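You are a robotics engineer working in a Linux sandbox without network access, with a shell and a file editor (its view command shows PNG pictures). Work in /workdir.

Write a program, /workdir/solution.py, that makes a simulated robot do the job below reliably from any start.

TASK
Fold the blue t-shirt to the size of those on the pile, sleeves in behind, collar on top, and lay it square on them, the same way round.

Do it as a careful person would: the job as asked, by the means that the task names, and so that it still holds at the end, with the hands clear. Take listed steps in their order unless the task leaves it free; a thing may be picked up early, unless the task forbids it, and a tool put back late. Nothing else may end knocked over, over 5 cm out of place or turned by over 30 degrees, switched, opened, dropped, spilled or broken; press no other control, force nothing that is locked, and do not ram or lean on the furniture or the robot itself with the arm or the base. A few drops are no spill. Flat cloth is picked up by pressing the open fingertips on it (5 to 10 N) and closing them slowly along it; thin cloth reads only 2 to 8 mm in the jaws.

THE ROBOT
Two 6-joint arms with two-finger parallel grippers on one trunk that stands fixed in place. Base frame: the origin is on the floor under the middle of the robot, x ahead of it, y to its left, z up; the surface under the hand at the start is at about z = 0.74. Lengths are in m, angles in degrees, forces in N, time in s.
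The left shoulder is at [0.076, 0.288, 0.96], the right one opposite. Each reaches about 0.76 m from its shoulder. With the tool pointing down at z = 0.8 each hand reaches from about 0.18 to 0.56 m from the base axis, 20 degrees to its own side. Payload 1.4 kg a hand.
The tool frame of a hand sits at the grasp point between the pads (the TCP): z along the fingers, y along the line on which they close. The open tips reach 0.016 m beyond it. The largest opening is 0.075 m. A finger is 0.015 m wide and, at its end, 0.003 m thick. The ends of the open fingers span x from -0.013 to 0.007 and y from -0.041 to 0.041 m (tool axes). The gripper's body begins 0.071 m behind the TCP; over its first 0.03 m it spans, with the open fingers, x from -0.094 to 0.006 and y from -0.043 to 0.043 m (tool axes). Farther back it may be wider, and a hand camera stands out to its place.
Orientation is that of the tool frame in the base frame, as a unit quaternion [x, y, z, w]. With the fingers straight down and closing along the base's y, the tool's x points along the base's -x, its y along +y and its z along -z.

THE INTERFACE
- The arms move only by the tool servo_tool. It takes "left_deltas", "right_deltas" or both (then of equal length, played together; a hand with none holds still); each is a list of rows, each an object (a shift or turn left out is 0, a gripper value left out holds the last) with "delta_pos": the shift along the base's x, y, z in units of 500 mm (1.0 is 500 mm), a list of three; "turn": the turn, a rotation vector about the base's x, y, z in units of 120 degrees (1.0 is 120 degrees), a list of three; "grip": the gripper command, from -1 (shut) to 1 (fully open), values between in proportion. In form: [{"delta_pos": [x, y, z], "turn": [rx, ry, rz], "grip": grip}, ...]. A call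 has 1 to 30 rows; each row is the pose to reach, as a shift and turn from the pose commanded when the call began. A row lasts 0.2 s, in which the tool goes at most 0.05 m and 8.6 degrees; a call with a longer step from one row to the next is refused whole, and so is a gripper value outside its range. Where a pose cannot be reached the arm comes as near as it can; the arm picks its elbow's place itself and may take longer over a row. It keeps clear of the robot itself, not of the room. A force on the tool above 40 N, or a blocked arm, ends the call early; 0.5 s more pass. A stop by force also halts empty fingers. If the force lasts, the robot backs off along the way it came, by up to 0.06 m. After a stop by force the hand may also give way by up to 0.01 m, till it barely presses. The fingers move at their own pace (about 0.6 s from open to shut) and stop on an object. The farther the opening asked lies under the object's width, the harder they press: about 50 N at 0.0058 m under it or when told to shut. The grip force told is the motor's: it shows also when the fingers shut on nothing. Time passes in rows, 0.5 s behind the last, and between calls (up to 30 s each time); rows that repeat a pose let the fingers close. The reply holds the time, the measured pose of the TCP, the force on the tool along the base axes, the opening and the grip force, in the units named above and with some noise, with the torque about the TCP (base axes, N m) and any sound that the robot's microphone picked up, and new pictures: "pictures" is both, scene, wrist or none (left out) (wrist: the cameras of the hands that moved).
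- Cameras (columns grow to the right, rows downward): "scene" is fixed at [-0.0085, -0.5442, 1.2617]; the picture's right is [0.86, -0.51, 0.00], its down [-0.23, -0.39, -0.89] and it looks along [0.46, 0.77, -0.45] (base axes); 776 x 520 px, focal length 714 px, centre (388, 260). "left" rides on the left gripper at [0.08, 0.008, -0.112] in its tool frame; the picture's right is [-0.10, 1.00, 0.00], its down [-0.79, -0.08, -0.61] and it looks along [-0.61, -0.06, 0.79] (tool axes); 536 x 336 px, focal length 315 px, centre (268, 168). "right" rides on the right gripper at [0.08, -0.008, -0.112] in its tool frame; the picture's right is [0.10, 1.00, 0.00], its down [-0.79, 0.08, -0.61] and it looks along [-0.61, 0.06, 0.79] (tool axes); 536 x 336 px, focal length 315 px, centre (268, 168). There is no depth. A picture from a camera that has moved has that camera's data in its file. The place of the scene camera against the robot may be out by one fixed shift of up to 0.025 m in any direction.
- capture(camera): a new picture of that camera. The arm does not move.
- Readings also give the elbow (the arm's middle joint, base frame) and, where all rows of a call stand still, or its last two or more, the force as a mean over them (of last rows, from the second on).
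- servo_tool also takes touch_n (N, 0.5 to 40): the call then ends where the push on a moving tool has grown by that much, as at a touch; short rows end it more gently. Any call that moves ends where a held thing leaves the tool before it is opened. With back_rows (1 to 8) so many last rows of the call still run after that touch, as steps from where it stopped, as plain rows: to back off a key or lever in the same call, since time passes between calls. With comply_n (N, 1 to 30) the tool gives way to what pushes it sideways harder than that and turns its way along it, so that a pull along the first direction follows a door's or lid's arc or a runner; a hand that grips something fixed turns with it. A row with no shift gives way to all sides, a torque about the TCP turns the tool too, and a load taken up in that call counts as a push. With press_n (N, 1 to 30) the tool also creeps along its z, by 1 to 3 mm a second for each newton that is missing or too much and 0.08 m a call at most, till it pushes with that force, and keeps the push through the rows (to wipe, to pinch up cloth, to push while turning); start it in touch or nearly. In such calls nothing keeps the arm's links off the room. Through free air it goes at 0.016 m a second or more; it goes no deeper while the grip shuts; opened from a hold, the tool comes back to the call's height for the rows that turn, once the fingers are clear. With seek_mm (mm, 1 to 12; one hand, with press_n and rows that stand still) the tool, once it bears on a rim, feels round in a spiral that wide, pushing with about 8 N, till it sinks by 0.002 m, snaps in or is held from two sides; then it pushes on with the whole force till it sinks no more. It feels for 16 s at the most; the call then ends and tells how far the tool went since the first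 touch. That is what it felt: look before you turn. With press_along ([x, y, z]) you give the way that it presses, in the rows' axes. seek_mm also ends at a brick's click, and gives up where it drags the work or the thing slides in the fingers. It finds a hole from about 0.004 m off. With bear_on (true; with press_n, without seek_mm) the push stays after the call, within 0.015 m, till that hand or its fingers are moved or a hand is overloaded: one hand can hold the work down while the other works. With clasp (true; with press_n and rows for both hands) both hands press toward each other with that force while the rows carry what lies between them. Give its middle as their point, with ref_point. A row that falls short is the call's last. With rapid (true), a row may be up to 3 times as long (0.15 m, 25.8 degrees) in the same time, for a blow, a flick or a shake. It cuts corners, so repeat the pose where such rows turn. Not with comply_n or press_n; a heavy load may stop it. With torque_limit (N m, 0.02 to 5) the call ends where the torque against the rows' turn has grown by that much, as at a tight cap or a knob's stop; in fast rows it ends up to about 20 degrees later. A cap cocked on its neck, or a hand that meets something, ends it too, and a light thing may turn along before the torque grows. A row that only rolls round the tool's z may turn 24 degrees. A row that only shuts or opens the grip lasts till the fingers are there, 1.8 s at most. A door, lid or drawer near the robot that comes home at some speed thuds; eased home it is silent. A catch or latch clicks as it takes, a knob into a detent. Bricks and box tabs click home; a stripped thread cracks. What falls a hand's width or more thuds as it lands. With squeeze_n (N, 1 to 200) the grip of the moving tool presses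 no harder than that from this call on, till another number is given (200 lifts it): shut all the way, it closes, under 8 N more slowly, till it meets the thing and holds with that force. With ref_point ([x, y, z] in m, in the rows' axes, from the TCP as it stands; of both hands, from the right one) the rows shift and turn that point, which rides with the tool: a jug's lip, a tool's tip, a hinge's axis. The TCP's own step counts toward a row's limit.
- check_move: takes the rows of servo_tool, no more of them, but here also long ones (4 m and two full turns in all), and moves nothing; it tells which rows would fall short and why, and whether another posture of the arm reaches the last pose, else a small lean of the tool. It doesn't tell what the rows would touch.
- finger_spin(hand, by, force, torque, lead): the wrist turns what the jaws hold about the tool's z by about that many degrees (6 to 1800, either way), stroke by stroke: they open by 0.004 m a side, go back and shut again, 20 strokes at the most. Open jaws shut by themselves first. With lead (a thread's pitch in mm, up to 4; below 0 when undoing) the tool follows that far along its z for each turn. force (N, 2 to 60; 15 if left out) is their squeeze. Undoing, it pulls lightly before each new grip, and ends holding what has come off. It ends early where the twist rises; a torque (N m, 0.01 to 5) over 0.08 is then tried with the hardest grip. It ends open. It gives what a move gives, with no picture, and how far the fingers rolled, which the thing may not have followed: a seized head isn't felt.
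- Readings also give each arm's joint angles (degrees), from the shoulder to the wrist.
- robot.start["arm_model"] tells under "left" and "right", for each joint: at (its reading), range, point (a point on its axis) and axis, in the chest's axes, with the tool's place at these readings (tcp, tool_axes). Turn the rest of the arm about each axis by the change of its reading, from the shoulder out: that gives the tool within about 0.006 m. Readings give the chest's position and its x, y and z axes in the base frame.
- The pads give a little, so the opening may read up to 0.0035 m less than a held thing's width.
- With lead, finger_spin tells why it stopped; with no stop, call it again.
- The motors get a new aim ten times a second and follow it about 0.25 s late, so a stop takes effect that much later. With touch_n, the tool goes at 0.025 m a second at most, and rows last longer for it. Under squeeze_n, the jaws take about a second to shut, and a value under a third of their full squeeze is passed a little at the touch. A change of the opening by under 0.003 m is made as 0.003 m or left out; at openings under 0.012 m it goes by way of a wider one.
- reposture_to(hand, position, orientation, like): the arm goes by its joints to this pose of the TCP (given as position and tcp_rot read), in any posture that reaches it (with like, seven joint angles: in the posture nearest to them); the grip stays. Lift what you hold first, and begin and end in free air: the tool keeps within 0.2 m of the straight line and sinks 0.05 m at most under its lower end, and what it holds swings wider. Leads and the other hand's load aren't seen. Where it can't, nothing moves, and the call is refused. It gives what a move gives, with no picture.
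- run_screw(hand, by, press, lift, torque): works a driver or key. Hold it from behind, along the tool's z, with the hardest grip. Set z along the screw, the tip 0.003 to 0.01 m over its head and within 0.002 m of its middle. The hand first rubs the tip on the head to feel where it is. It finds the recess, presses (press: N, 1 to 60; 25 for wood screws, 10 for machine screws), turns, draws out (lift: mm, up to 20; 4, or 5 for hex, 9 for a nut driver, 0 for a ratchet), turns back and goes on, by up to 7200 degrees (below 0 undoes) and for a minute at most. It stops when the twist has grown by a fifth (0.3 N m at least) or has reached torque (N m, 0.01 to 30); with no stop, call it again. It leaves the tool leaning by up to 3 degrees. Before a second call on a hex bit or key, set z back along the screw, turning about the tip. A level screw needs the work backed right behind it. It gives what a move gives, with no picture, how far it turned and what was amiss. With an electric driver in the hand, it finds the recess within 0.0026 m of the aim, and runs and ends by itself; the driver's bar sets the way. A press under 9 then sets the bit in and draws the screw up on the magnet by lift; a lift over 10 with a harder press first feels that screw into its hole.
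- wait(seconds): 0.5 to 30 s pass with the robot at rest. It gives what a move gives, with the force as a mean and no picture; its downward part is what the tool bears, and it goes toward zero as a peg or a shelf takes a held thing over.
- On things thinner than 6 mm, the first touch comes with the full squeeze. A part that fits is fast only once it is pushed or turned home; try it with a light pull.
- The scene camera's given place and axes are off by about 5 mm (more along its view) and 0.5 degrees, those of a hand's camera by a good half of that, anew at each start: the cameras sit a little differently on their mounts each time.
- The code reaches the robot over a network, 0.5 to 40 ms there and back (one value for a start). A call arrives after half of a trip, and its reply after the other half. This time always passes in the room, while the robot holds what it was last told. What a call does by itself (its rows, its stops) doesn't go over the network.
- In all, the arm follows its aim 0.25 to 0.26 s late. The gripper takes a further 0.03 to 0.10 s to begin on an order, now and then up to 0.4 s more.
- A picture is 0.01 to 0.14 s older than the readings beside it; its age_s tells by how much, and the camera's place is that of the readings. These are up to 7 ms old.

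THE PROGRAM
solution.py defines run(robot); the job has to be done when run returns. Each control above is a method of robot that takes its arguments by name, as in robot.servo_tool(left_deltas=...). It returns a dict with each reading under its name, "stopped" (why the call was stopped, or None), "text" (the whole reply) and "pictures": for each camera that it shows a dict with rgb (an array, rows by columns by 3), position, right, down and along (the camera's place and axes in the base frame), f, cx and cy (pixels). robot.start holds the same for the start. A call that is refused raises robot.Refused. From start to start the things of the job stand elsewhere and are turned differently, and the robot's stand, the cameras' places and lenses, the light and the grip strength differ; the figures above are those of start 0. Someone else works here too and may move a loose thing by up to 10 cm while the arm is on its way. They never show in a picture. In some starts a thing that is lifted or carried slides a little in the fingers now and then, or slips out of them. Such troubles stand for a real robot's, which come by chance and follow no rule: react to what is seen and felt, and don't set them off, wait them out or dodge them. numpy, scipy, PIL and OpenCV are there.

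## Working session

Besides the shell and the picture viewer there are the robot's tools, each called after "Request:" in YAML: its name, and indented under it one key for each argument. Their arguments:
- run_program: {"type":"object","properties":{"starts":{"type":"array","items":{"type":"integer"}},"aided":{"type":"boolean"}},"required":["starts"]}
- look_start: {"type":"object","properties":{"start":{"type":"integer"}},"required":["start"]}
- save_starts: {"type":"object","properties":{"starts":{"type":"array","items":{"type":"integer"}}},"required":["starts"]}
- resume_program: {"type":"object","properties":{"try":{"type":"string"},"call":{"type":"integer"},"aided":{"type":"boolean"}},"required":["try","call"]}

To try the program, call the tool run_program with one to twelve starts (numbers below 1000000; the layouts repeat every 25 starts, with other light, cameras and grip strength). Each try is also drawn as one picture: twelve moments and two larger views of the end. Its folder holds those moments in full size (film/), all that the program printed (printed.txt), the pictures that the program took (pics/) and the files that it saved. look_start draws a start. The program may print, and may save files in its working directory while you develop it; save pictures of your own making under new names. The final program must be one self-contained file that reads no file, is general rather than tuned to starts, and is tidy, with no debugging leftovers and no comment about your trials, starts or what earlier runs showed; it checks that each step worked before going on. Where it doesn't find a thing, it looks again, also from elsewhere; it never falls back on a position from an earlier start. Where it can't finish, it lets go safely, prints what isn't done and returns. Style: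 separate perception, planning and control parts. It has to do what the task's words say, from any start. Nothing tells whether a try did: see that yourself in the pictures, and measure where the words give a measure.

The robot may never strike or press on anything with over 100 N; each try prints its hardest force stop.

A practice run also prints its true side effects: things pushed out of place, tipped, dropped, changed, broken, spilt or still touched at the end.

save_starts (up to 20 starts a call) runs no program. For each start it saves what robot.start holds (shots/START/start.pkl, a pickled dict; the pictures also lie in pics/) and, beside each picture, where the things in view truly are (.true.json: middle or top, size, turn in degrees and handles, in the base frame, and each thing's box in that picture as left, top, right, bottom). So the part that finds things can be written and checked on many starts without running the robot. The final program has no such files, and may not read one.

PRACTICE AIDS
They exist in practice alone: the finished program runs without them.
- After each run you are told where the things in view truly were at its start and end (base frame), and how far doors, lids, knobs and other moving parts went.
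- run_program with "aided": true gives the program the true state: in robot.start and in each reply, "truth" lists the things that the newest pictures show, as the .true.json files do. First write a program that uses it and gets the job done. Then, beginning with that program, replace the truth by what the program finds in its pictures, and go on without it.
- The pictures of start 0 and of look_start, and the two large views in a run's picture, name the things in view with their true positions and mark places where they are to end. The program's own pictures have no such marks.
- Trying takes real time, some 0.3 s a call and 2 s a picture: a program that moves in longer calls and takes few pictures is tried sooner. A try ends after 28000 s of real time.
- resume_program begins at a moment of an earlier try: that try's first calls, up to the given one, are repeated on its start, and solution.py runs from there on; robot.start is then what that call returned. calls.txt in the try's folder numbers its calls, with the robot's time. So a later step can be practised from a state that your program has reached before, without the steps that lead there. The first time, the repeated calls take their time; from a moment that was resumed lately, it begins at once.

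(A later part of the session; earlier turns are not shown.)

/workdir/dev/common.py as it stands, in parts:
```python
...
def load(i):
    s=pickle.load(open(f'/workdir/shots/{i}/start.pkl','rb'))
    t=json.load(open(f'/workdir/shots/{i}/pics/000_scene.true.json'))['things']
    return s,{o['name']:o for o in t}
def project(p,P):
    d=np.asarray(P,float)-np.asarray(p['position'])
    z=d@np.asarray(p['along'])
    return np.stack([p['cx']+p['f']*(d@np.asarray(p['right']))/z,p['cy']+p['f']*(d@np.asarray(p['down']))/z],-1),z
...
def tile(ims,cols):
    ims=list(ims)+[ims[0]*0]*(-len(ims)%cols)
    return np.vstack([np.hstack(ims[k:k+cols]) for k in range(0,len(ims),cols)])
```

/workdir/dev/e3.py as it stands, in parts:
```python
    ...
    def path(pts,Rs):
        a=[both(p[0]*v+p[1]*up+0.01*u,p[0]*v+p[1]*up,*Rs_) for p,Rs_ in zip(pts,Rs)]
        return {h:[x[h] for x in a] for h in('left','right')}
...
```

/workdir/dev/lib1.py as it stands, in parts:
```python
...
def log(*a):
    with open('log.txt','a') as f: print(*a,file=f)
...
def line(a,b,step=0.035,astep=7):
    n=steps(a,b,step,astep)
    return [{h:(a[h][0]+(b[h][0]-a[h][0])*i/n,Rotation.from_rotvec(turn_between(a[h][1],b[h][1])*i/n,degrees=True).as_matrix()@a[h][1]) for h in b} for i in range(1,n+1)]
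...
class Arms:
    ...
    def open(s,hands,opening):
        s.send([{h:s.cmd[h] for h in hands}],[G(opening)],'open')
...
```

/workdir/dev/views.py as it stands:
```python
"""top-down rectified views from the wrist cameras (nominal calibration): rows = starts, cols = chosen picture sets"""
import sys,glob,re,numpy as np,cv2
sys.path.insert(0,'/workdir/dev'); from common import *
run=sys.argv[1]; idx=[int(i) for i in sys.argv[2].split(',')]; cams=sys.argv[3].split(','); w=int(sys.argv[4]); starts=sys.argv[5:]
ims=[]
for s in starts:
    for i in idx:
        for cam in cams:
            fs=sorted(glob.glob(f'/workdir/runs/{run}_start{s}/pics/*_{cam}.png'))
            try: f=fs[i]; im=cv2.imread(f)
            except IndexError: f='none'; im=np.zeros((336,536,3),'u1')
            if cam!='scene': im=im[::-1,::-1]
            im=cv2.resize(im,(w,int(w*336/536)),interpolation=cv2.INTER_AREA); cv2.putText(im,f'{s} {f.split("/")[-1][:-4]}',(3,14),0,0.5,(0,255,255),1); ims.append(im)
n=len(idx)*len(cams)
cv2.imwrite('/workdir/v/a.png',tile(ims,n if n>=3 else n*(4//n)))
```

```bash
cd /workdir; for s in 53 128 153 178 15 14 7 6; do echo == $s; grep -E "VAR|>>|neck|pile|Error|Trace" runs/023_start$s/log.txt | cut -c1-220; grep -A2 -E "^\[(close|shut|hang)\]" runs/023_start$s/log.txt | grep -oE "gap [0-9.]+ [0-9.]+" | tr '\n' ' '; echo; done; ls runs/023_start53/pics runs/023_start53/film
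```

```text
== 53
VAR {}
     >> right hand out of reach, approached as far as the arm can: row 11 (row 11: the arm would meet the other arm; short by 0.006 m and 8.0 degrees)
pile {'pink': ([0.388, -0.158], -92.0), 'cream': ([0.396, -0.161], -93.0)}
neck 0.19126747634324032 0.0077598160039455116
pile {'pink': ([0.388, -0.158], -92.0), 'cream': ([0.396, -0.161], -93.0)}
pile {'pink': ([0.384, -0.339], -94.0), 'cream': ([0.392, -0.338], -96.0)}
gap 0.0033 43.7 gap 0.0019 47.1 gap 0.0033 43.5 gap 0.0018 45.7 gap 0.0076 5.6 gap 0.0058 39.3 gap 0.0048 49.4 gap 0.0058 38.4 
== 128
VAR {'arc': 0.65}
     >> right hand out of reach, approached as far as the arm can: row 11 (row 11: the arm would meet the other arm; short by 0.006 m and 8.0 degrees)
pile {'pink': ([0.388, -0.159], -92.0), 'cream': ([0.397, -0.161], -93.0)}
neck 0.19601350327791098 0.005215169007723694
pile {'pink': ([0.388, -0.159], -92.0), 'cream': ([0.397, -0.161], -93.0)}
pile {'pink': ([0.385, -0.34], -93.0), 'cream': ([0.394, -0.337], -93.0)}
gap 0.0034 37.7 gap 0.002 47.5 gap 0.0034 37.6 gap 0.0017 47.2 gap 0.0081 7.1 gap 0.0081 7.8 gap 0.005 49.5 gap 0.0076 5.2 
== 153
VAR {'dz': 0.015, 'ex': 0.04}
     >> right hand out of reach, approached as far as the arm can: row 11 (row 11: the arm would meet the other arm; short by 0.006 m and 8.0 degrees)
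pile {'pink': ([0.389, -0.159], -92.0), 'cream': ([0.398, -0.162], -93.0)}
neck 0.19329259256320805 0.014680719434540655
pile {'pink': ([0.389, -0.159], -92.0), 'cream': ([0.398, -0.162], -93.0)}
pile {'pink': ([0.386, -0.335], -95.0), 'cream': ([0.393, -0.338], -96.0)}
gap 0.0029 49.7 gap 0.0026 49.9 gap 0.0029 49.9 gap 0.0024 50.4 gap 0.0046 49.6 gap 0.0057 50.0 gap 0.0044 49.7 gap 0.0055 50.0 
== 178
VAR {'dz': 0, 'ex': 0.06, 'arc': 0.62}
     >> stopped in row 9 (right hand): the held thing left the tool; the commanded pose is now the measured one
gap 0.0031 42.9 gap 0.0017 37.8 gap 0.0031 43.1 gap 0.0 18.2 
== 15
VAR {'arc': 0.62}
     >> right hand out of reach, approached as far as the arm can: row 9 (row 9: the arm would meet the other arm; short by 0.003 m and 6.0 degrees)
pile {'pink': ([0.3, -0.176], -83.0), 'cream': ([0.311, -0.169], -83.0)}
neck 0.19227455775638821 -0.009670844404368528
pile {'pink': ([0.3, -0.176], -83.0), 'cream': ([0.311, -0.169], -83.0)}
pile {'pink': ([0.304, -0.531], -83.0), 'cream': ([0.317, -0.519], -87.0)}
gap 0.0036 54.6 gap 0.0034 48.3 gap 0.0034 54.9 gap 0.0034 48.5 gap 0.007 10.2 gap 0.0086 6.4 gap 0.0067 7.9 gap 0.0049 46.4 
== 14
VAR {'W': 0.175, 'arc': 0.62}
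     >> right hand out of reach, approached as far as the arm can: row 15 (row 15: the arm would meet the other arm; short by 0.006 m and 8.0 degrees)
pile {'pink': ([0.427, -0.186], -88.0), 'cream': ([0.44, -0.184], -88.0)}
neck 0.18530490859926715 -0.019538991830665934
pile {'pink': ([0.427, -0.186], -88.0), 'cream': ([0.44, -0.184], -88.0)}
pile {'cream': ([0.438, -0.379], -91.0)}
Traceback (most recent call last):
  File "solution.py", line 243, in pile
KeyError: 'pink'
gap 0.0029 56.0 gap 0.0035 56.4 gap 0.0029 55.5 gap 0.0035 56.2 gap 0.0075 8.4 gap 0.0032 55.7 gap 0.0072 7.4 gap 0.0029 55.6 gap 0.0072 7.4 gap 0.0029 56.2 
== 7
VAR {'dz': 0.02, 'W': 0.17}
     >> right hand out of reach, approached as far as the arm can: row 11 (row 11: the arm would meet the other arm; short by 0.007 m and 9.0 degrees)
pile {'pink': ([0.395, -0.16], -91.0), 'cream': ([0.403, -0.165], -93.0)}
neck 0.19487768833449468 0.0003458852396205957
pile {'pink': ([0.395, -0.16], -91.0), 'cream': ([0.403, -0.165], -93.0)}
pile {'pink': ([0.4, -0.489], -91.0), 'cream': ([0.406, -0.481], -94.0)}
gap 0.0074 5.8 gap 0.003 55.1 gap 0.0033 52.9 gap 0.003 54.7 gap 0.0059 52.3 gap 0.007 14.6 gap 0.0056 51.4 gap 0.0067 13.1 
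== 6
VAR {'dz': 0.045, 'W': 0.17, 'arc': 0.62}
     >> right hand out of reach, approached as far as the arm can: row 11 (row 11: the arm would meet the other arm; short by 0.006 m and 8.0 degrees)
pile {'pink': ([0.383, -0.158], -89.0)}
neck 0.1949306952195434 -0.015274524174672526
pile {'pink': ([0.383, -0.158], -89.0)}
pile {'pink': ([0.382, -0.389], -91.0)}
gap 0.0069 5.2 gap 0.0055 11.1 gap 0.0031 50.4 gap 0.0051 8.6 gap 0.0075 7.4 gap 0.0075 6.0 gap 0.0073 6.5 gap 0.0074 5.2 
runs/023_start53/film:
00_0s.png
01_15s.png
02_24s.png
03_38s.png
04_49s.png
05_63s.png
06_71s.png
07_81s.png
08_92s.png
09_103s.png
10_108s.png
11_117s.png

runs/023_start53/pics:
000_left.json
000_left.png
000_right.json
000_right.png
000_scene.json
000_scene.png
021_left.json
021_left.png
021_right.json
021_right.png
021_scene.json
021_scene.png
030_scene.json
030_scene.png
031_scene.json
031_scene.png
032_scene.json
032_scene.png
039_right.json
039_right.png
039_scene.json
039_scene.png
047_right.json
047_right.png
047_scene.json
047_scene.png
```

```bash
cd /workdir; python dev/views.py 023 -2,-1 right 390 53 128 153 15 14 7 6
```

```text
(no output)
```

View /workdir/v/a.png

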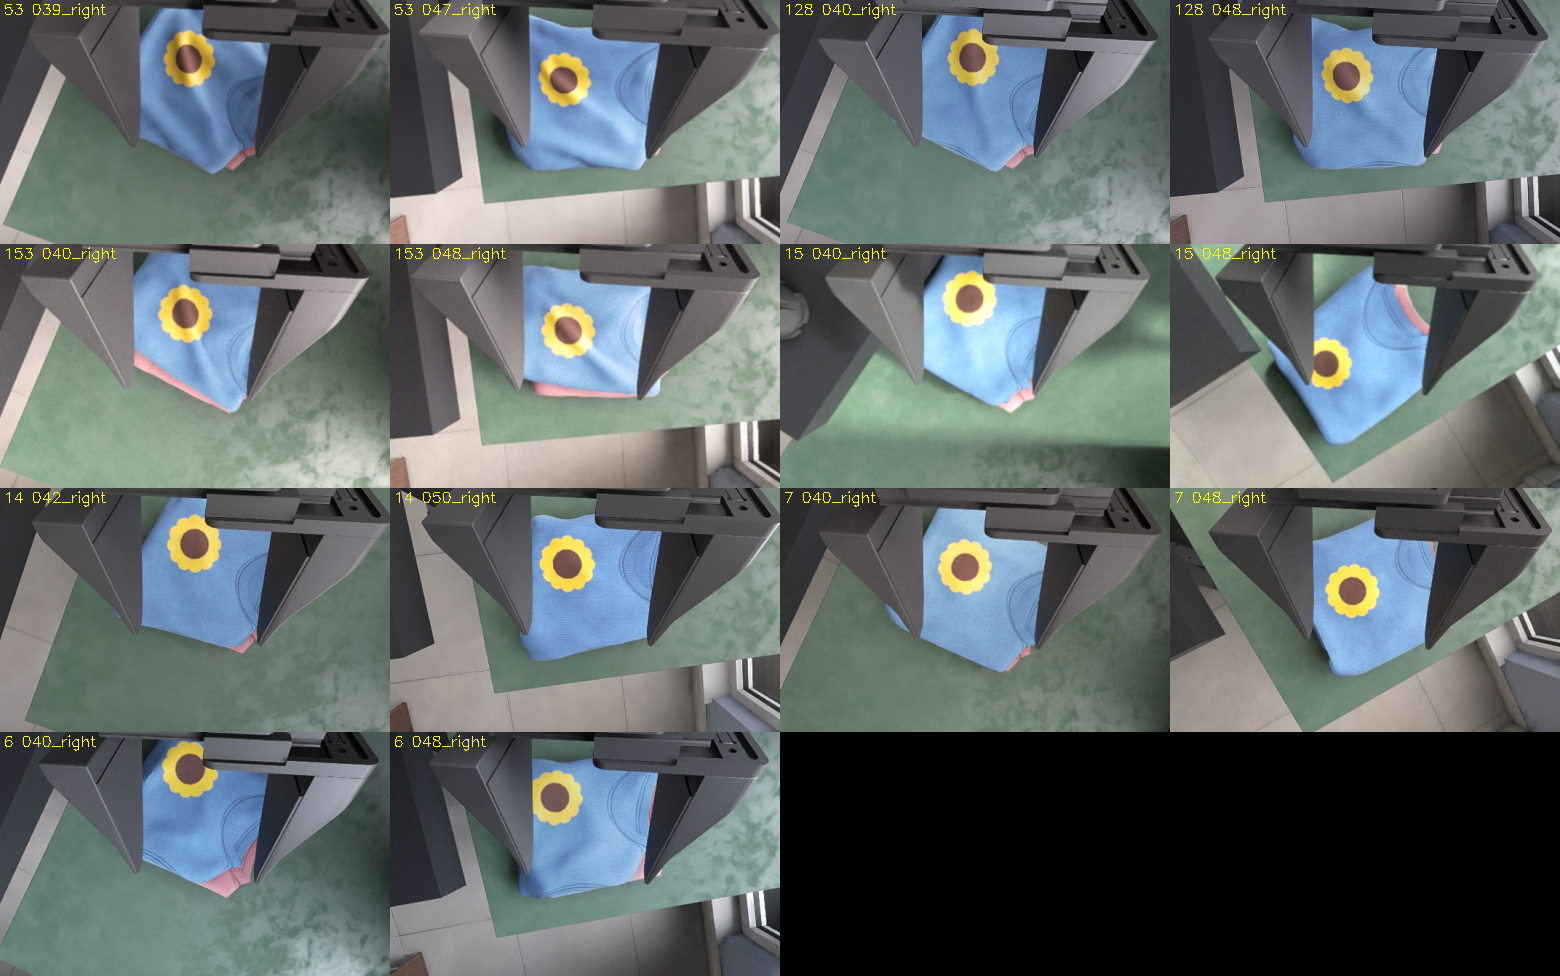

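View /workdir/runs/023_start128/film.png

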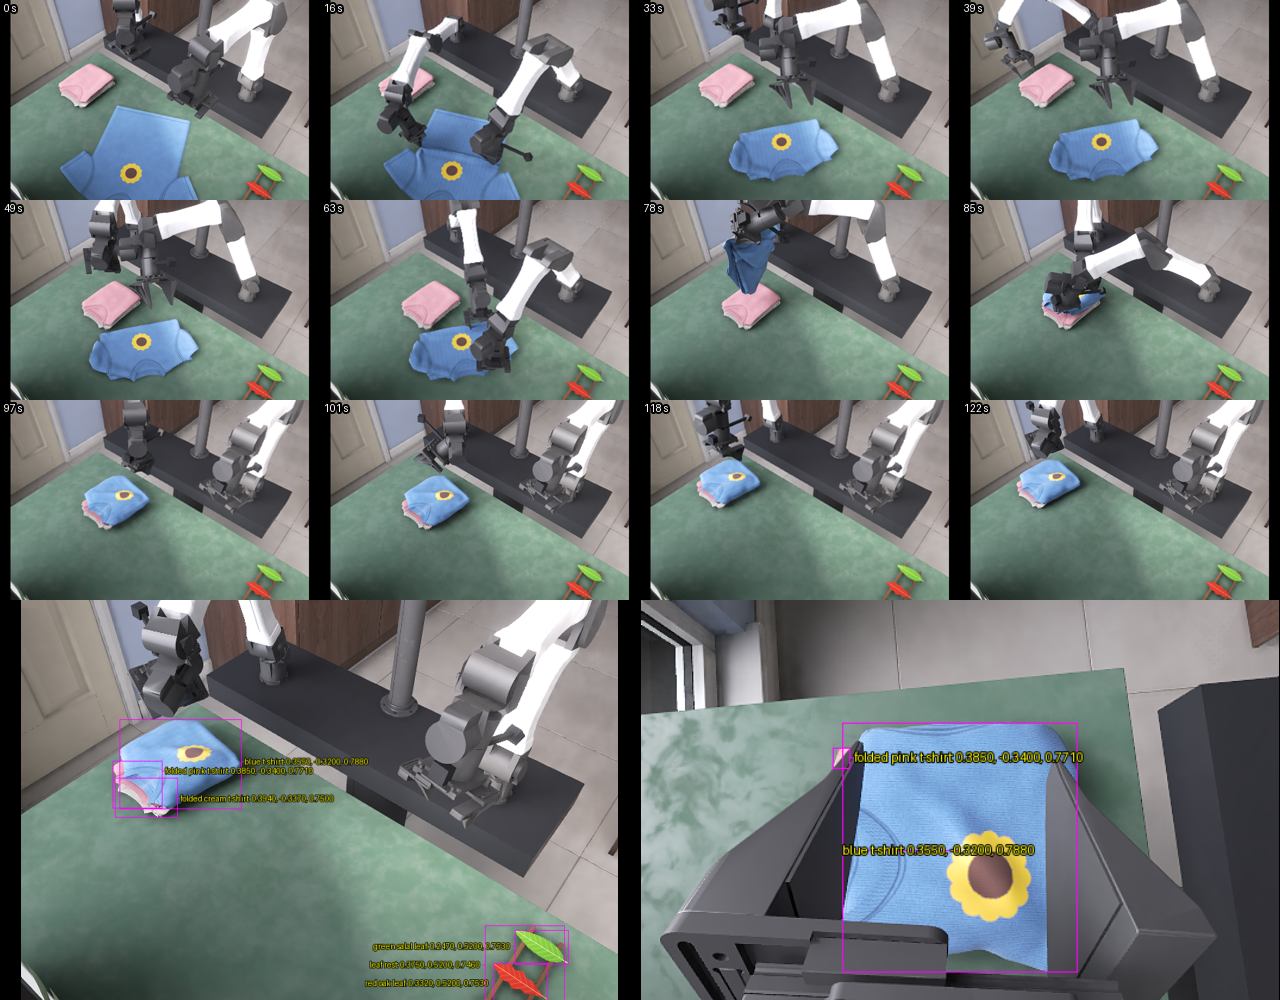

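```bash
cd /workdir; cat dev/c1.py; ls runs/011_start6 runs/011_start6/pics | head -80; python - <<'E'
import pickle
d=pickle.load(open('/workdir/runs/011_start6/cal.pkl','rb'))
print(type(d),len(d)); e=d[1]; print(type(e)); 
print({k:(v if k not in('pictures','text','truth') else '...') for k,v in e.items()} if isinstance(e,dict) else [type(x) for x in e])
E
```

```text
from lib0 import *
s0=pickle.load(open('/workdir/shots/6/start.pkl','rb')); arms={h:Arm(s0['arm_model'][h]) for h in HS}
X=[];Y=[]
for st in (6,31,56,81,106,131):
    D=pickle.load(open(f'/workdir/runs/011_start{st}/cal.pkl','rb'))
    for d in D:
        if d['tag'] not in('p1','p2') or d['last']['stopped']: continue
        for h in HS:
            L=d['last']; q=np.radians(np.array(L[h+'_joint angles'])[[0,1,3,4,5,6]])
            pm=np.array(L[h+'_position']);Rm=Rot.from_quat(L[h+'_tcp_rot']).as_matrix()
            q1,_=arms[h].ik(pm,Rm,q); qc,e=arms[h].ik(*d['cmd'][h],q)
            p,Rr,P,A=arms[h].fk(q1,True); tip=p+0.016*Rr[:,2]
            F=np.array(L[h+'_mean force'])
            X.append((np.cross(A,tip-P)@F)); Y.append(q1-qc)
            if st==31 and h=='left': print(d['tag'],X[-1].round(2),np.degrees(Y[-1]).round(2),'tipz',tip[2].round(4))
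X=np.array(X);Y=np.array(Y)
for j in range(6):
    c=(X[:,j]@Y[:,j])/(X[:,j]@X[:,j]); print(j,1/c,np.degrees(np.std(Y[:,j]-c*X[:,j])), np.polyfit(X[:,j],Y[:,j],1))
runs/011_start6:
cal.pkl
calls.txt
film
film.png
log.txt
pics
printed.txt
solution.py

runs/011_start6/pics:
000_left.json
000_left.png
000_right.json
000_right.png
000_scene.json
000_scene.png
001_left.json
001_left.png
001_right.json
001_right.png
001_scene.json
001_scene.png
002_left.json
002_left.png
002_right.json
002_right.png
002_scene.json
002_scene.png
003_left.json
003_left.png
003_right.json
003_right.png
003_scene.json
003_scene.png
004_left.json
004_left.png
004_right.json
004_right.png
004_scene.json
004_scene.png
005_left.json
005_left.png
005_right.json
005_right.png
005_scene.json
005_scene.png
006_left.json
006_left.png
006_right.json
006_right.png
006_scene.json
006_scene.png
007_left.json
007_left.png
007_right.json
007_right.png
007_scene.json
007_scene.png
008_left.json
008_left.png
008_right.json
008_right.png
008_scene.json
008_scene.png
<class 'list'> 27
<class 'dict'>
{'tag': 'view', 'cmd': {'left': (array([0.24722163, 0.12      , 1.02575692]), array([[-9.84807753e-01, -2.10662548e-19,  1.73648178e-01],
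       [-4.04108199e-19,  1.00000000e+00,  1.84643792e-19],
       [-1.73648178e-01, -4.48336077e-19, -9.84807753e-01]])), 'right': (array([ 0.24722163, -0.12      ,  1.02575692]), array([[-9.84807753e-01,  2.62950741e-18,  1.73648178e-01],
       [-3.54456415e-19,  1.00000000e+00,  6.64813116e-19],
       [-1.73648178e-01, -3.38428023e-19, -9.84807753e-01]]))}, 'last': {'stopped': None, 'text': "time_s: 1.4\nleft_position: [0.2478, 0.12, 1.0224]\nleft_tcp_rot: [0.001, 0.997, 0.001, 0.083]\nleft_wrist_force: [-0.5, 0.9, -2.1]\nleft_wrist_torque: [-0.03, -0.02, -0.04]\nleft_finger_gap: 0.075\nleft_grasp_force: 0.0\nleft_joint angles: [41.5, -1.3, 0.0, 95.2, 79.0, 96.3, 41.1]\nleft_elbow: [0.0711, 0.2909, 1.224]\nright_position: [0.2469, -0.1194, 1.0254]\nright_tcp_rot: [0.002, 0.996, 0.002, 0.085]\nright_wrist_force: [2.1, 1.2, 2.7]\nright_wrist_torque: [-0.02, 0.06, 0.04]\nright_finger_gap: 0.075\nright_grasp_force: 0.1\nright_joint angles: [41.6, -1.6, 0.0, 94.8, 79.3, 96.3, 41.4]\nright_elbow: [0.069, -0.2919, 1.2241]\nleft joints allow a turn about the tool's z of: [170.0, -70.0]\nright joints allow a turn about the tool's z of: [70.0, -170.0]\nchest position: [-0.0, -0.0002, 0.9599]\nchest axes: [[1.0, 0.0, 0.0], [0.0, 1.0, 0.0], [0.0, 0.0, 1.0]]", 'time_s': 1.4, 'left_position': [0.2478, 0.12, 1.0224], 'left_tcp_rot': [0.001, 0.997, 0.001, 0.083], 'left_wrist_force': [-0.5, 0.9, -2.1], 'left_wrist_torque': [-0.03, -0.02, -0.04], 'left_finger_gap': 0.075, 'left_grasp_force': 0.0, 'left_joint angles': [41.5, -1.3, 0.0, 95.2, 79.0, 96.3, 41.1], 'left_elbow': [0.0711, 0.2909, 1.224], 'right_position': [0.2469, -0.1194, 1.0254], 'right_tcp_rot': [0.002, 0.996, 0.002, 0.085], 'right_wrist_force': [2.1, 1.2, 2.7], 'right_wrist_torque': [-0.02, 0.06, 0.04], 'right_finger_gap':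 0.075, 'right_grasp_force': 0.1, 'right_joint angles': [41.6, -1.6, 0.0, 94.8, 79.3, 96.3, 41.4], 'right_elbow': [0.069, -0.2919, 1.2241], "left joints allow a turn about the tool's z of": [170.0, -70.0], "right joints allow a turn about the tool's z of": [70.0, -170.0], 'chest position': [-0.0, -0.0002, 0.9599], 'chest axes': [[1.0, 0.0, 0.0], [0.0, 1.0, 0.0], [0.0, 0.0, 1.0]], 'truth': [{'name': 'blue t-shirt', 'centre': [0.478, 0.039, 0.742], 'corners': [[0.226, -0.094, 0.742], [0.558, -0.226, 0.743], [0.626, 0.274, 0.743], [0.271, 0.236, 0.742]], 'top_z': 0.749, 'own_corners': [[0.271, 0.236, 0.742], [0.226, -0.094, 0.742], [0.558, -0.226, 0.743], [0.626, 0.274, 0.743]], 'lies_open': 1.0, 'neck': [0.679, 0.012, 0.742]}, {'name': 'folded pink t-shirt', 'centre': [0.377, -0.385, 0.771], 'size': [0.189, 0.229, 0.021], 'yaw': -89.0, 'tilt': 0, 'foot_top_z': [0.761, 0.782]}, {'name': 'folded cream t-shirt', 'centre': [0.387, -0.38, 0.75], 'size': [0.189, 0.229, 0.021], 'yaw': -91.0, 'tilt': 0, 'foot_top_z': [0.738, 0.762]}, {'name': 'green salal leaf', 'centre': [0.247, 0.47, 0.753], 'size': [0.1, 0.04, 0.002], 'yaw': -90.0, 'tilt': 0, 'foot_top_z': [0.752, 0.753]}, {'name': 'red oak leaf', 'centre': [0.332, 0.47, 0.753], 'size': [0.1, 0.039, 0.002], 'yaw': -90.0, 'tilt': 0, 'foot_top_z': [0.752, 0.753]}], 'pictures': {'scene': {'position': array([ 0.1011, -0.4687,  1.2264]), 'right': array([ 0.92  , -0.3919,  0.    ]), 'down': array([-0.1696, -0.3982, -0.9015]), 'along': array([ 0.3533,  0.8294, -0.4329]), 'f': 714.3, 'cx': 388.0, 'cy': 260.0, 'age_s': 0.065, 'rgb': array([[[165, 174, 192],
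        [162, 172, 189],
        [162, 172, 189],
        ...,
        [117, 134, 107],
        [115, 132, 106],
        [117, 134, 108]],

       [[164, 174, 191],
        [163, 173, 190],
        [161, 172, 189],
        ...,
        [116, 133, 106],
        [117, 133, 107],
        [118, 135, 109]],

       [[161, 172, 189],
        [161, 171, 188],
        [160, 171, 188],
        ...,
        [115, 132, 105],
        [116, 133, 107],
        [115, 132, 107]],

       ...,

       [[255, 255, 255],
        [255, 255, 255],
        [255, 255, 254],
        ...,
        [ 69,  91,  88],
        [ 70,  92,  89],
        [ 70,  93,  90]],

       [[255, 255, 255],
        [255, 255, 254],
        [255, 255, 255],
        ...,
        [ 68,  91,  88],
        [ 68,  92,  89],
        [ 68,  92,  89]],

       [[255, 255, 255],
        [255, 255, 255],
        [255, 255, 255],
        ...,
        [ 66,  89,  86],
        [ 68,  90,  88],
        [ 69,  92,  90]]], shape=(520, 776, 3), dtype=uint8)}, 'right': {'position': array([ 0.1489, -0.1277,  1.1207]), 'right': array([-0.0936,  0.9956, -0.0134]), 'down': array([0.6722, 0.073 , 0.7367]), 'along': array([ 0.7345,  0.0599, -0.676 ]), 'f': 314.8, 'cx': 268.0, 'cy': 168.0, 'age_s': 0.033, 'rgb': array([[[255, 226, 239],
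        [251, 216, 229],
        [255, 220, 232],
        ...,
        [ 67,  86,  79],
        [ 74,  94,  88],
        [ 79, 102,  94]],

       [[255, 217, 230],
        [253, 216, 229],
        [252, 214, 228],
        ...,
        [ 64,  83,  77],
        [ 74,  94,  87],
        [ 78, 101,  92]],

       [[247, 208, 221],
        [255, 218, 231],
        [253, 213, 227],
        ...,
        [ 61,  80,  75],
        [ 72,  92,  85],
        [ 80, 101,  93]],

       ...,

       [[144, 161, 127],
        [144, 159, 126],
        [143, 158, 124],
        ...,
        [104, 115, 134],
        [105, 116, 134],
        [104, 114, 132]],

       [[143, 161, 125],
        [144, 160, 126],
        [143, 159, 126],
        ...,
        [102, 113, 132],
        [105, 115, 134],
        [105, 114, 134]],

       [[146, 161, 126],
        [144, 162, 127],
        [144, 161, 129],
        ...,
        [ 99, 111, 130],
        [104, 113, 133],
        [103, 114, 133]]], shape=(336, 536, 3), dtype=uint8)}, 'left': {'position': array([0.1499, 0.1281, 1.1197]), 'right': array([0.0962, 0.9952, 0.0161]), 'down': array([ 0.6756, -0.0771,  0.7332]), 'along': array([ 0.731 , -0.0596, -0.6798]), 'f': 314.8, 'cx': 268.0, 'cy': 168.0, 'age_s': 0.045, 'rgb': array([[[130, 161, 155],
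        [131, 163, 158],
        [134, 166, 161],
        ...,
        [158, 120,  98],
        [150, 110,  86],
        [150, 109,  86]],

       [[131, 162, 157],
        [133, 166, 160],
        [135, 167, 163],
        ...,
        [158, 119,  96],
        [156, 115,  91],
        [159, 116,  91]],

       [[131, 164, 160],
        [133, 167, 162],
        [136, 169, 165],
        ...,
        [159, 117,  93],
        [155, 114,  87],
        [154, 113,  88]],

       ...,

       [[165, 189, 152],
        [166, 191, 154],
        [165, 190, 153],
        ...,
        [141, 145, 151],
        [141, 143, 149],
        [140, 143, 148]],

       [[165, 191, 154],
        [166, 191, 154],
        [166, 191, 155],
        ...,
        [141, 144, 150],
        [141, 144, 150],
        [142, 145, 149]],

       [[164, 191, 153],
        [164, 191, 153],
        [162, 189, 153],
        ...,
        [141, 144, 149],
        [141, 144, 150],
        [143, 146, 150]]], shape=(336, 536, 3), dtype=uint8)}}}}
```

```bash
cd /workdir; python - <<'E'
import pickle,sys,cv2,numpy as np
sys.path.insert(0,'dev'); from common import *
ims=[]
OUT=[(0,.1665),(.26,.165),(.245,.205),(.344,.252),(.405,.137),(.435,.066),(.449,.054),(.434,0)]
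OUT=np.array(OUT+[(u,-v) for u,v in OUT[-2::-1]])
d=pickle.load(open('/workdir/runs/011_start31/cal.pkl','rb'))
for i,e in enumerate(d):
    P=e['last'].get('pictures') or {}
    if not P: continue
    t=[o for o in e['last']['truth'] if 'blue' in o['name']]
    if t: c=np.array(t[0]['own_corners'])[:,:2]; hem=(c[0]+c[1])/2; n=np.array(t[0]['neck'][:2])-hem; n/=np.linalg.norm(n)
    for h in('left','right'):
        p=P[h]; im=p['rgb'][...,::-1].copy()
        W=hem+OUT[:,:1]*n+OUT[:,1:]*np.array([-n[1],n[0]])
        W=np.vstack([np.linspace(a,b,30) for a,b in zip(W,np.roll(W,-1,0))])
        px,z=project(p,np.c_[W,np.full(len(W),.742)])
        for q in px[z>0.02]: cv2.circle(im,tuple(int(x) for x in q),1,(0,0,255),-1)
        im=cv2.resize(im[::-1,::-1],(390,244),interpolation=cv2.INTER_AREA); cv2.putText(im,f'{i} {e["tag"]} {h}',(3,14),0,.5,(0,255,255),1); ims.append(im)
cv2.imwrite('v/a.png',tile(ims,4))
E
```

```text
(no output)
```

View /workdir/v/a.png

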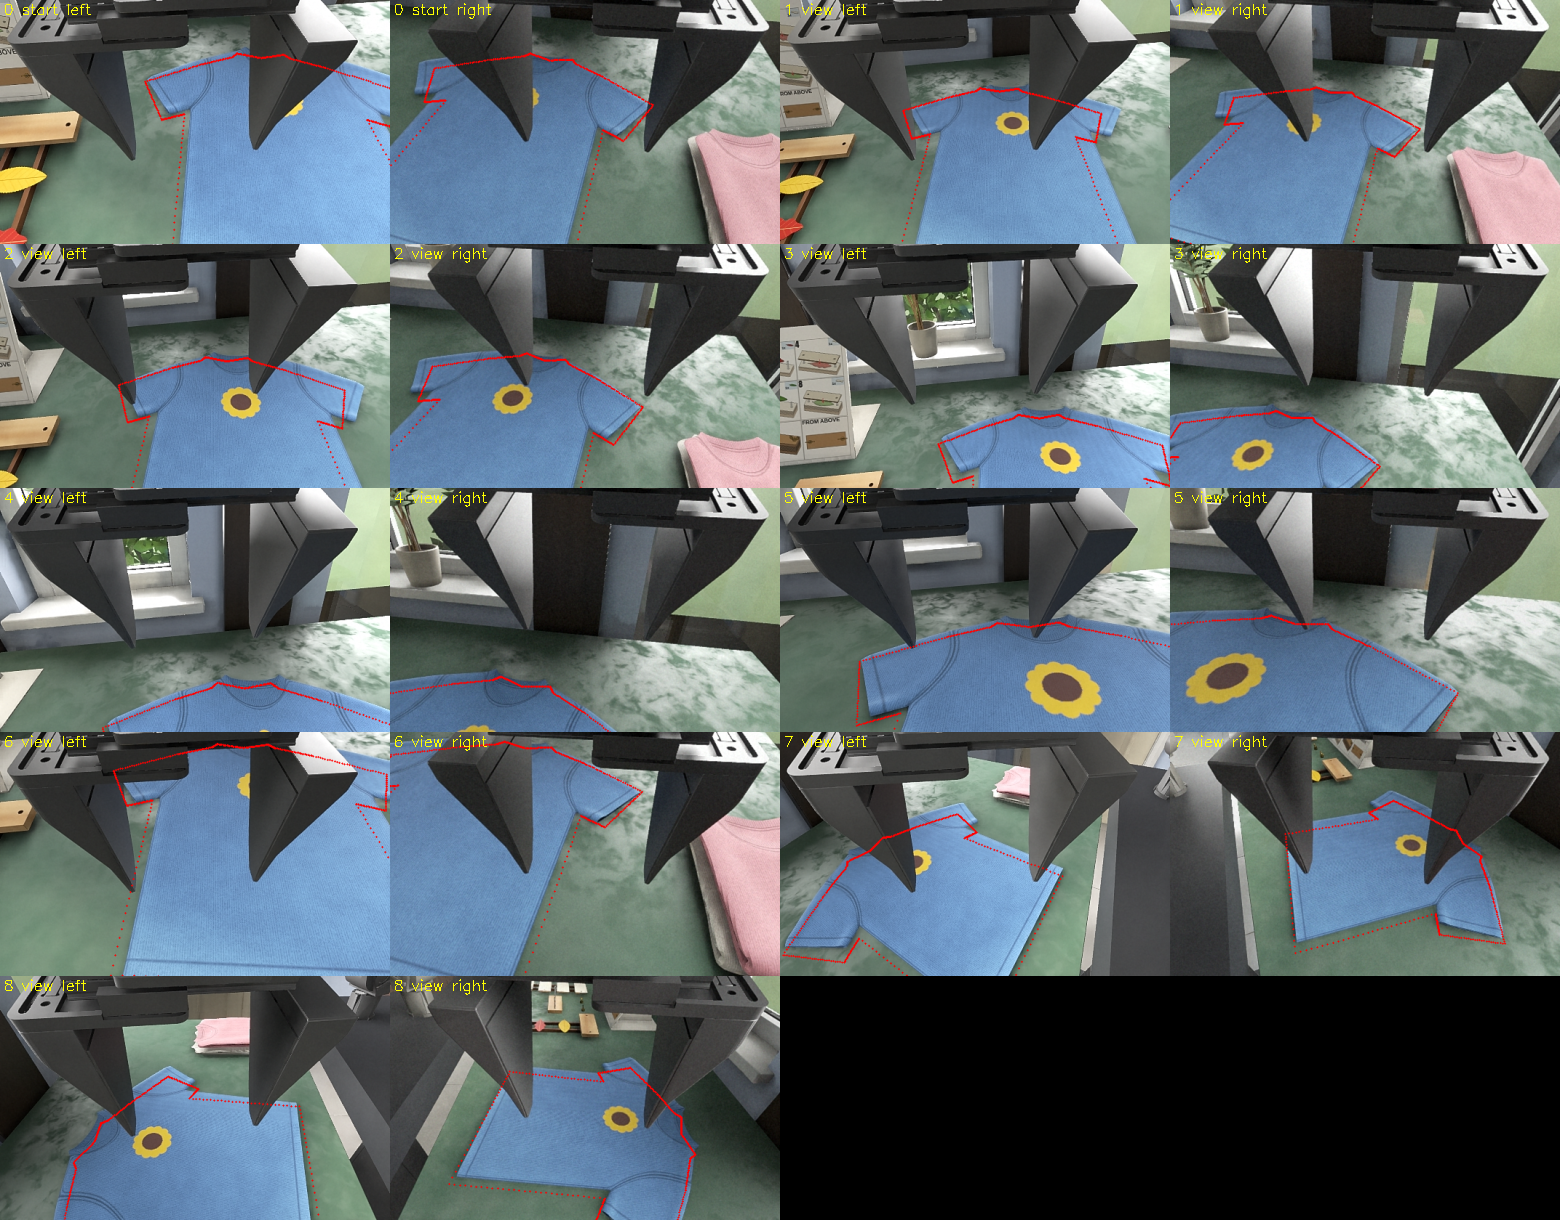

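```bash
cd /workdir; cat >> dev/common.py <<'E'
OUT=[(0,.1665),(.26,.165),(.245,.205),(.344,.252),(.405,.137),(.435,.066),(.449,.054),(.434,0)]
OUT=np.array(OUT+[(u,-v) for u,v in OUT[-2::-1]])
def shirt_frame(o):
    c=np.array(o['own_corners'])[:,:2]; hem=(c[0]+c[1])/2; n=np.array(o['neck'][:2])-hem; return hem,n/np.linalg.norm(n)
def place(pts,o,n,z):
    pts=np.asarray(pts,float); W=o+pts[:,:1]*n+pts[:,1:2]*np.array([-n[1],n[0]]); return np.c_[W,np.full(len(W),z)]
E
python - <<'E'
import pickle,sys,cv2,numpy as np,glob
sys.path.insert(0,'dev'); from common import *
np.set_printoptions(suppress=True,precision=2,linewidth=200)
# 2-D histogram of log chromaticity over all wrist pictures
fs=[f for f in glob.glob('shots/*/pics/000_[lr]*.png')]+glob.glob('runs/02[0-3]*/pics/0[1-9]*_[lr]*.png')
print(len(fs)); H=np.zeros((400,400))
for f in fs:
    im=cv2.GaussianBlur(cv2.imread(f).astype('f4'),(0,0),1)+4
    a=np.log(im[...,0]/im[...,1]); b=np.log(im[...,2]/im[...,1])
    H+=np.histogram2d(a.ravel(),b.ravel(),400,[[-1,1],[-1,1]])[0]
im=cv2.applyColorMap((np.log1p(H)/np.log1p(H.max())*255).astype('u1'),cv2.COLORMAP_INFERNO); im=cv2.resize(im,(800,800),interpolation=0)
for t in np.arange(-.8,.9,.2):
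    k=int((t+1)*400); cv2.line(im,(k,0),(k,800),(90,90,90),1); cv2.line(im,(0,k),(800,k),(90,90,90),1); cv2.putText(im,'%.1f'%t,(k,12),0,.4,(255,255,255)); cv2.putText(im,'%.1f'%t,(0,k),0,.4,(255,255,255))
cv2.putText(im,'x: log R/G, y: log B/G',(500,790),0,.6,(255,255,255))
cv2.imwrite('v/a.png',im)
E
```

```text
161
```

View /workdir/v/a.png

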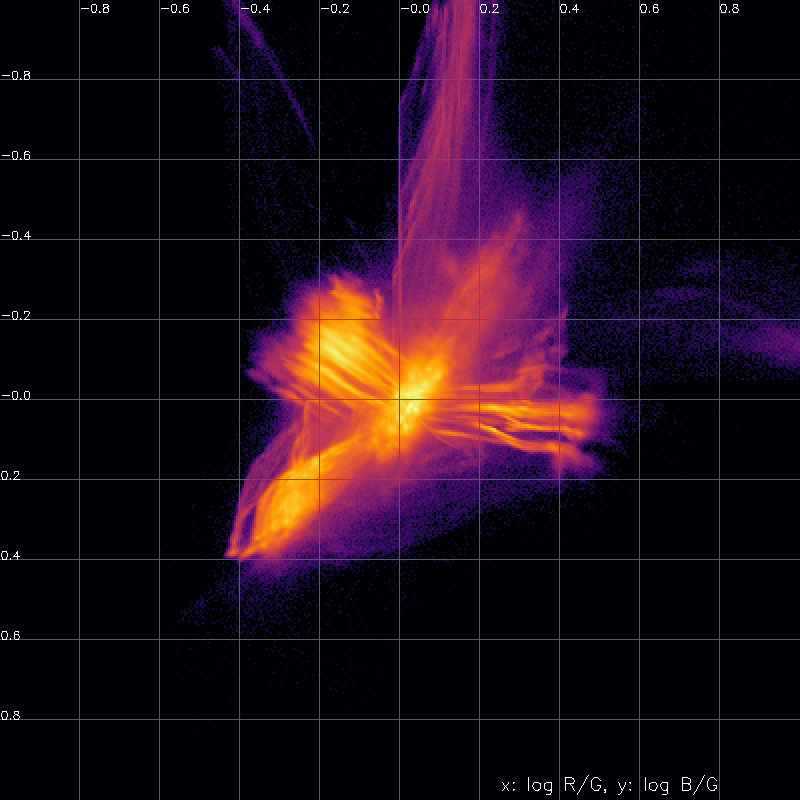

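```bash
cd /workdir; cat > dev/p1.py <<'E'
import pickle,sys,cv2,numpy as np,glob
sys.path.insert(0,'/workdir/dev'); from common import *
from scipy.spatial.transform import Rotation
from scipy.optimize import least_squares
np.set_printoptions(suppress=True,precision=2,linewidth=200)
def chroma(rgb):
    f=np.log(cv2.GaussianBlur(rgb.astype('f4'),(0,0),0.9)+4)
    return f[...,0]-f[...,1],f[...,2]-f[...,1]
def classes(rgb):
    r,b=chroma(rgb)
    blue=(b>0.06)&(b-r>0.24); green=(r<-0.04)&(b+r<-0.09)&(b<0.03)
    return blue,green
def rim(mask,out):
    m=cv2.morphologyEx(mask.astype('u1'),cv2.MORPH_OPEN,np.ones((3,3),'u1'))
    g=cv2.GaussianBlur(m.astype('f4'),(0,0),2); gx,gy=cv2.Sobel(g,cv2.CV_32F,1,0),cv2.Sobel(g,cv2.CV_32F,0,1)
    cs=[c[:,0] for c in cv2.findContours(m,cv2.RETR_EXTERNAL,cv2.CHAIN_APPROX_NONE)[0] if cv2.contourArea(c)>150]
    if not cs: return np.zeros((0,2))
    p=np.vstack(cs); n=-np.c_[gx[p[:,1],p[:,0]],gy[p[:,1],p[:,0]]]; n/=np.linalg.norm(n,axis=1,keepdims=True)+1e-9
    ok=np.ones(len(p),bool); H,W=m.shape
    for d in(5,8):
        q=np.round(p+n*d).astype(int); ins=(q[:,0]>=0)&(q[:,0]<W)&(q[:,1]>=0)&(q[:,1]<H); q=np.clip(q,0,[W-1,H-1])
        ok&=ins&out[q[:,1],q[:,0]]
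    return (p+0.5+0.5*n)[ok]
def sdist(P,poly):
    a=poly; d=np.roll(poly,-1,0)-a; t=np.clip(np.einsum('nkj,kj->nk',P[:,None]-a,d)/(d*d).sum(1),0,1)
    e=P[:,None]-a-t[...,None]*d; D=np.linalg.norm(e,axis=2); k=D.argmin(1); i=np.arange(len(P))
    return D[i,k]*np.sign(d[k,0]*e[i,k,1]-d[k,1]*e[i,k,0])
def rays(p,px): return np.c_[(px[:,0]-p['cx'])/p['f'],(px[:,1]-p['cy'])/p['f'],np.ones(len(px))]@np.array([p['right'],p['down'],p['along']])
def ground(o,d,z): return o[:2]+d[:,:2]*((z-o[2])/np.minimum(d[:,2],-1e-3))[:,None]
if __name__=='__main__':
    for i in range(0,25,4):
        s,_=load(i)
        for h in('left','right'):
            p=s['pictures'][h]; R=Rotation.from_quat(s[h+'_tcp_rot']).as_matrix()
            print(i,h,p['f'],p['cx'],p['cy'],R.T@(p['position']-s[h+'_position'])*1000,R.T@p['along'],R.T@p['right'],end=' | ')
        print(s['pictures']['scene']['f'])
    d=pickle.load(open('/workdir/runs/011_start31/cal.pkl','rb')); ims=[]
    for st,k in((31,1),(6,2),(56,7),(81,8),(106,0),(131,5)):
        d=pickle.load(open(f'/workdir/runs/011_start{st}/cal.pkl','rb'))
        for h in('left','right'):
            p=d[k]['last']['pictures'][h]; b,g=classes(p['rgb']); im=p['rgb'][...,::-1].copy()
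            im[g]=im[g]*0.6+[0,100,0]; im[b]=im[b]*0.6+[100,0,0]
            for q in rim(b,g).astype(int): cv2.circle(im,tuple(q),1,(0,0,255),-1)
            ims.append(cv2.resize(im[::-1,::-1],(390,244),interpolation=cv2.INTER_AREA))
    cv2.imwrite('v/a.png',tile(ims,4))
E
python dev/p1.py
```

```text
0 left 314.8 268.0 168.0 [  80.18    8.25 -112.54] [-0.61 -0.06  0.79] [-0.1  1.   0. ] | 0 right 314.8 268.0 168.0 [  80.24   -7.72 -110.55] [-0.61  0.06  0.79] [0.1 1.  0. ] | 714.3
4 left 314.8 268.0 168.0 [  79.47    7.75 -112.09] [-0.61 -0.06  0.79] [-0.1  1.   0. ] | 4 right 314.8 268.0 168.0 [  79.62   -8.12 -110.42] [-0.61  0.06  0.79] [ 0.1  1.  -0. ] | 714.3
8 left 314.8 268.0 168.0 [  80.01    7.61 -112.41] [-0.61 -0.06  0.79] [-0.1  1.   0. ] | 8 right 314.8 268.0 168.0 [  79.92   -8.   -110.73] [-0.61  0.06  0.79] [0.1 1.  0. ] | 714.3
12 left 314.8 268.0 168.0 [  79.44    7.49 -112.58] [-0.61 -0.06  0.79] [-0.1  1.   0. ] | 12 right 314.8 268.0 168.0 [  79.58   -7.94 -110.21] [-0.61  0.06  0.79] [0.1 1.  0. ] | 714.3
16 left 314.8 268.0 168.0 [  79.65    8.05 -112.39] [-0.61 -0.06  0.79] [-0.1  1.  -0. ] | 16 right 314.8 268.0 168.0 [  79.8    -7.66 -110.89] [-0.61  0.06  0.79] [ 0.1  1.  -0. ] | 714.3
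20 left 314.8 268.0 168.0 [  79.53    7.73 -112.63] [-0.61 -0.06  0.79] [-0.1  1.   0. ] | 20 right 314.8 268.0 168.0 [  79.74   -7.48 -110.19] [-0.61  0.06  0.79] [0.1 1.  0. ] | 714.3
24 left 314.8 268.0 168.0 [  80.11    7.42 -112.56] [-0.61 -0.06  0.79] [-0.1  1.   0. ] | 24 right 314.8 268.0 168.0 [  79.38   -7.98 -110.57] [-0.61  0.06  0.79] [0.1 1.  0. ] | 714.3
```

View /workdir/v/a.png

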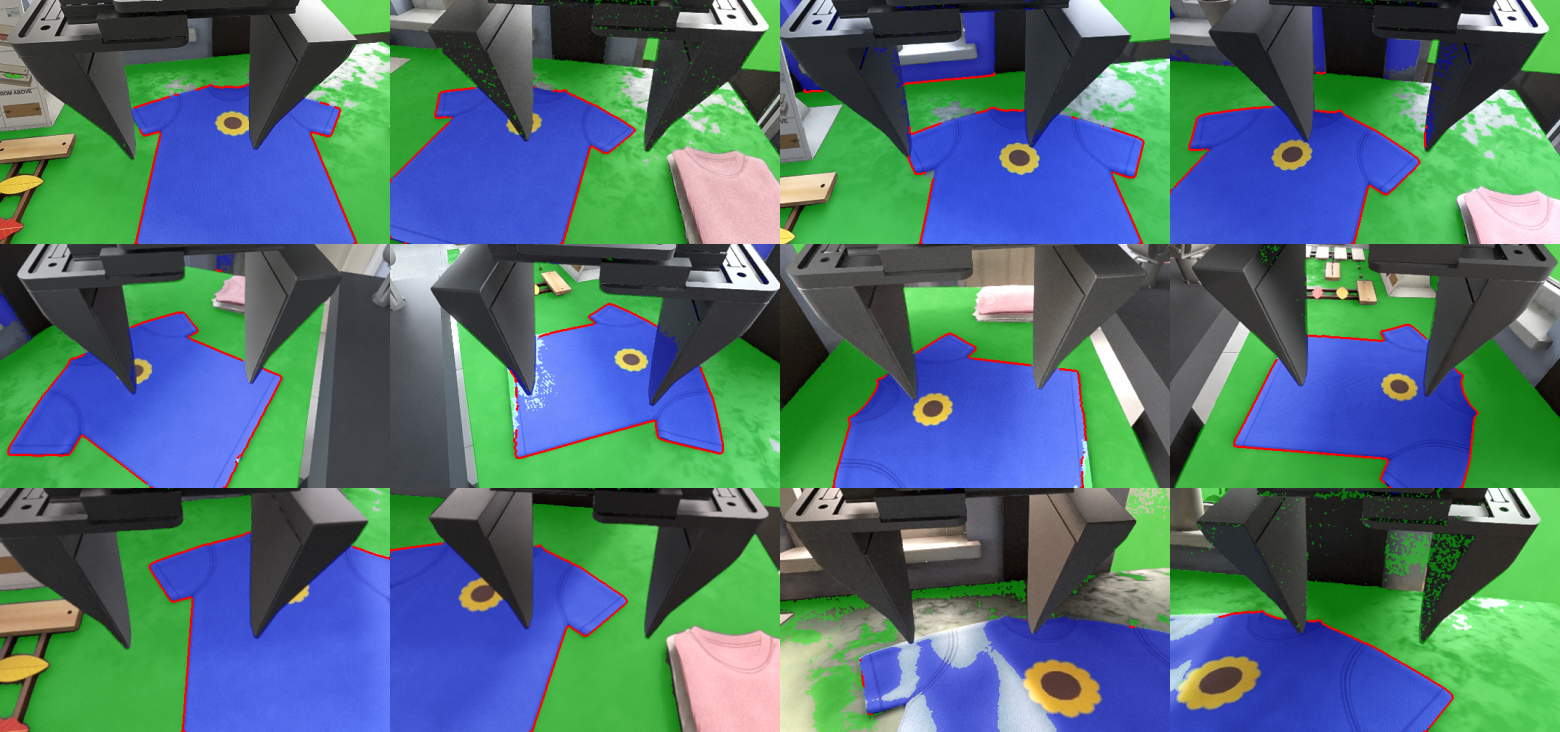

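Request:
save_starts:
  starts: [1000,1001,1002,1003,1004,1005,1006,1007,1008,1009,1010,1011,1012,1013,1014,1015,1016,1017,1018,1019]

```text
shots/1000: start.pkl, pics/000_scene.true.json, pics/000_right.true.json, pics/000_left.true.json
shots/1001: start.pkl, pics/000_scene.true.json, pics/000_right.true.json, pics/000_left.true.json
shots/1002: start.pkl, pics/000_scene.true.json, pics/000_right.true.json, pics/000_left.true.json
shots/1003: start.pkl, pics/000_scene.true.json, pics/000_right.true.json, pics/000_left.true.json
shots/1004: start.pkl, pics/000_scene.true.json, pics/000_right.true.json, pics/000_left.true.json
shots/1005: start.pkl, pics/000_scene.true.json, pics/000_right.true.json, pics/000_left.true.json
shots/1006: start.pkl, pics/000_scene.true.json, pics/000_right.true.json, pics/000_left.true.json
shots/1007: start.pkl, pics/000_scene.true.json, pics/000_right.true.json, pics/000_left.true.json
shots/1008: start.pkl, pics/000_scene.true.json, pics/000_right.true.json, pics/000_left.true.json
shots/1009: start.pkl, pics/000_scene.true.json, pics/000_right.true.json, pics/000_left.true.json
shots/1010: start.pkl, pics/000_scene.true.json, pics/000_right.true.json, pics/000_left.true.json
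shots/1011: start.pkl, pics/000_scene.true.json, pics/000_right.true.json, pics/000_left.true.json
shots/1012: start.pkl, pics/000_scene.true.json, pics/000_right.true.json, pics/000_left.true.json
shots/1013: start.pkl, pics/000_scene.true.json, pics/000_right.true.json, pics/000_left.true.json
shots/1014: start.pkl, pics/000_scene.true.json, pics/000_right.true.json, pics/000_left.true.json
shots/1015: start.pkl, pics/000_scene.true.json, pics/000_right.true.json, pics/000_left.true.json
shots/1016: start.pkl, pics/000_scene.true.json, pics/000_right.true.json, pics/000_left.true.json
shots/1017: start.pkl, pics/000_scene.true.json, pics/000_right.true.json, pics/000_left.true.json
shots/1018: start.pkl, pics/000_scene.true.json, pics/000_right.true.json, pics/000_left.true.json
shots/1019: start.pkl, pics/000_scene.true.json, pics/000_right.true.json, pics/000_left.true.json
```

Request:
save_starts:
  starts: [1020,1021,1022,1023,1024,1025,1026,1027,1028,1029,1030,1031,1032,1033,1034,1035,1036,1037,1038,1039]

```text
shots/1020: start.pkl, pics/000_scene.true.json, pics/000_right.true.json, pics/000_left.true.json
shots/1021: start.pkl, pics/000_scene.true.json, pics/000_right.true.json, pics/000_left.true.json
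shots/1022: start.pkl, pics/000_scene.true.json, pics/000_right.true.json, pics/000_left.true.json
shots/1023: start.pkl, pics/000_scene.true.json, pics/000_right.true.json, pics/000_left.true.json
shots/1024: start.pkl, pics/000_scene.true.json, pics/000_right.true.json, pics/000_left.true.json
shots/1025: start.pkl, pics/000_scene.true.json, pics/000_right.true.json, pics/000_left.true.json
shots/1026: start.pkl, pics/000_scene.true.json, pics/000_right.true.json, pics/000_left.true.json
shots/1027: start.pkl, pics/000_scene.true.json, pics/000_right.true.json, pics/000_left.true.json
shots/1028: start.pkl, pics/000_scene.true.json, pics/000_right.true.json, pics/000_left.true.json
shots/1029: start.pkl, pics/000_scene.true.json, pics/000_right.true.json, pics/000_left.true.json
shots/1030: start.pkl, pics/000_scene.true.json, pics/000_right.true.json, pics/000_left.true.json
shots/1031: start.pkl, pics/000_scene.true.json, pics/000_right.true.json, pics/000_left.true.json
shots/1032: start.pkl, pics/000_scene.true.json, pics/000_right.true.json, pics/000_left.true.json
shots/1033: start.pkl, pics/000_scene.true.json, pics/000_right.true.json, pics/000_left.true.json
shots/1034: start.pkl, pics/000_scene.true.json, pics/000_right.true.json, pics/000_left.true.json
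shots/1035: start.pkl, pics/000_scene.true.json, pics/000_right.true.json, pics/000_left.true.json
shots/1036: start.pkl, pics/000_scene.true.json, pics/000_right.true.json, pics/000_left.true.json
shots/1037: start.pkl, pics/000_scene.true.json, pics/000_right.true.json, pics/000_left.true.json
shots/1038: start.pkl, pics/000_scene.true.json, pics/000_right.true.json, pics/000_left.true.json
shots/1039: start.pkl, pics/000_scene.true.json, pics/000_right.true.json, pics/000_left.true.json
```

```bash
cd /workdir; python - <<'E'
import sys; sys.path.insert(0,'dev'); from common import *
ims=[]
for i in list(range(25))+list(range(1000,1039)):
    s,_=load(i); im=s['pictures']['right']['rgb'][::-1,::-1,::-1]
    im=cv2.resize(im,(196,122),interpolation=cv2.INTER_AREA); cv2.putText(im,str(i),(2,12),0,.4,(0,255,255)); ims.append(im)
cv2.imwrite('v/a.png',tile(ims,8))
E
```

```text
(no output)
```

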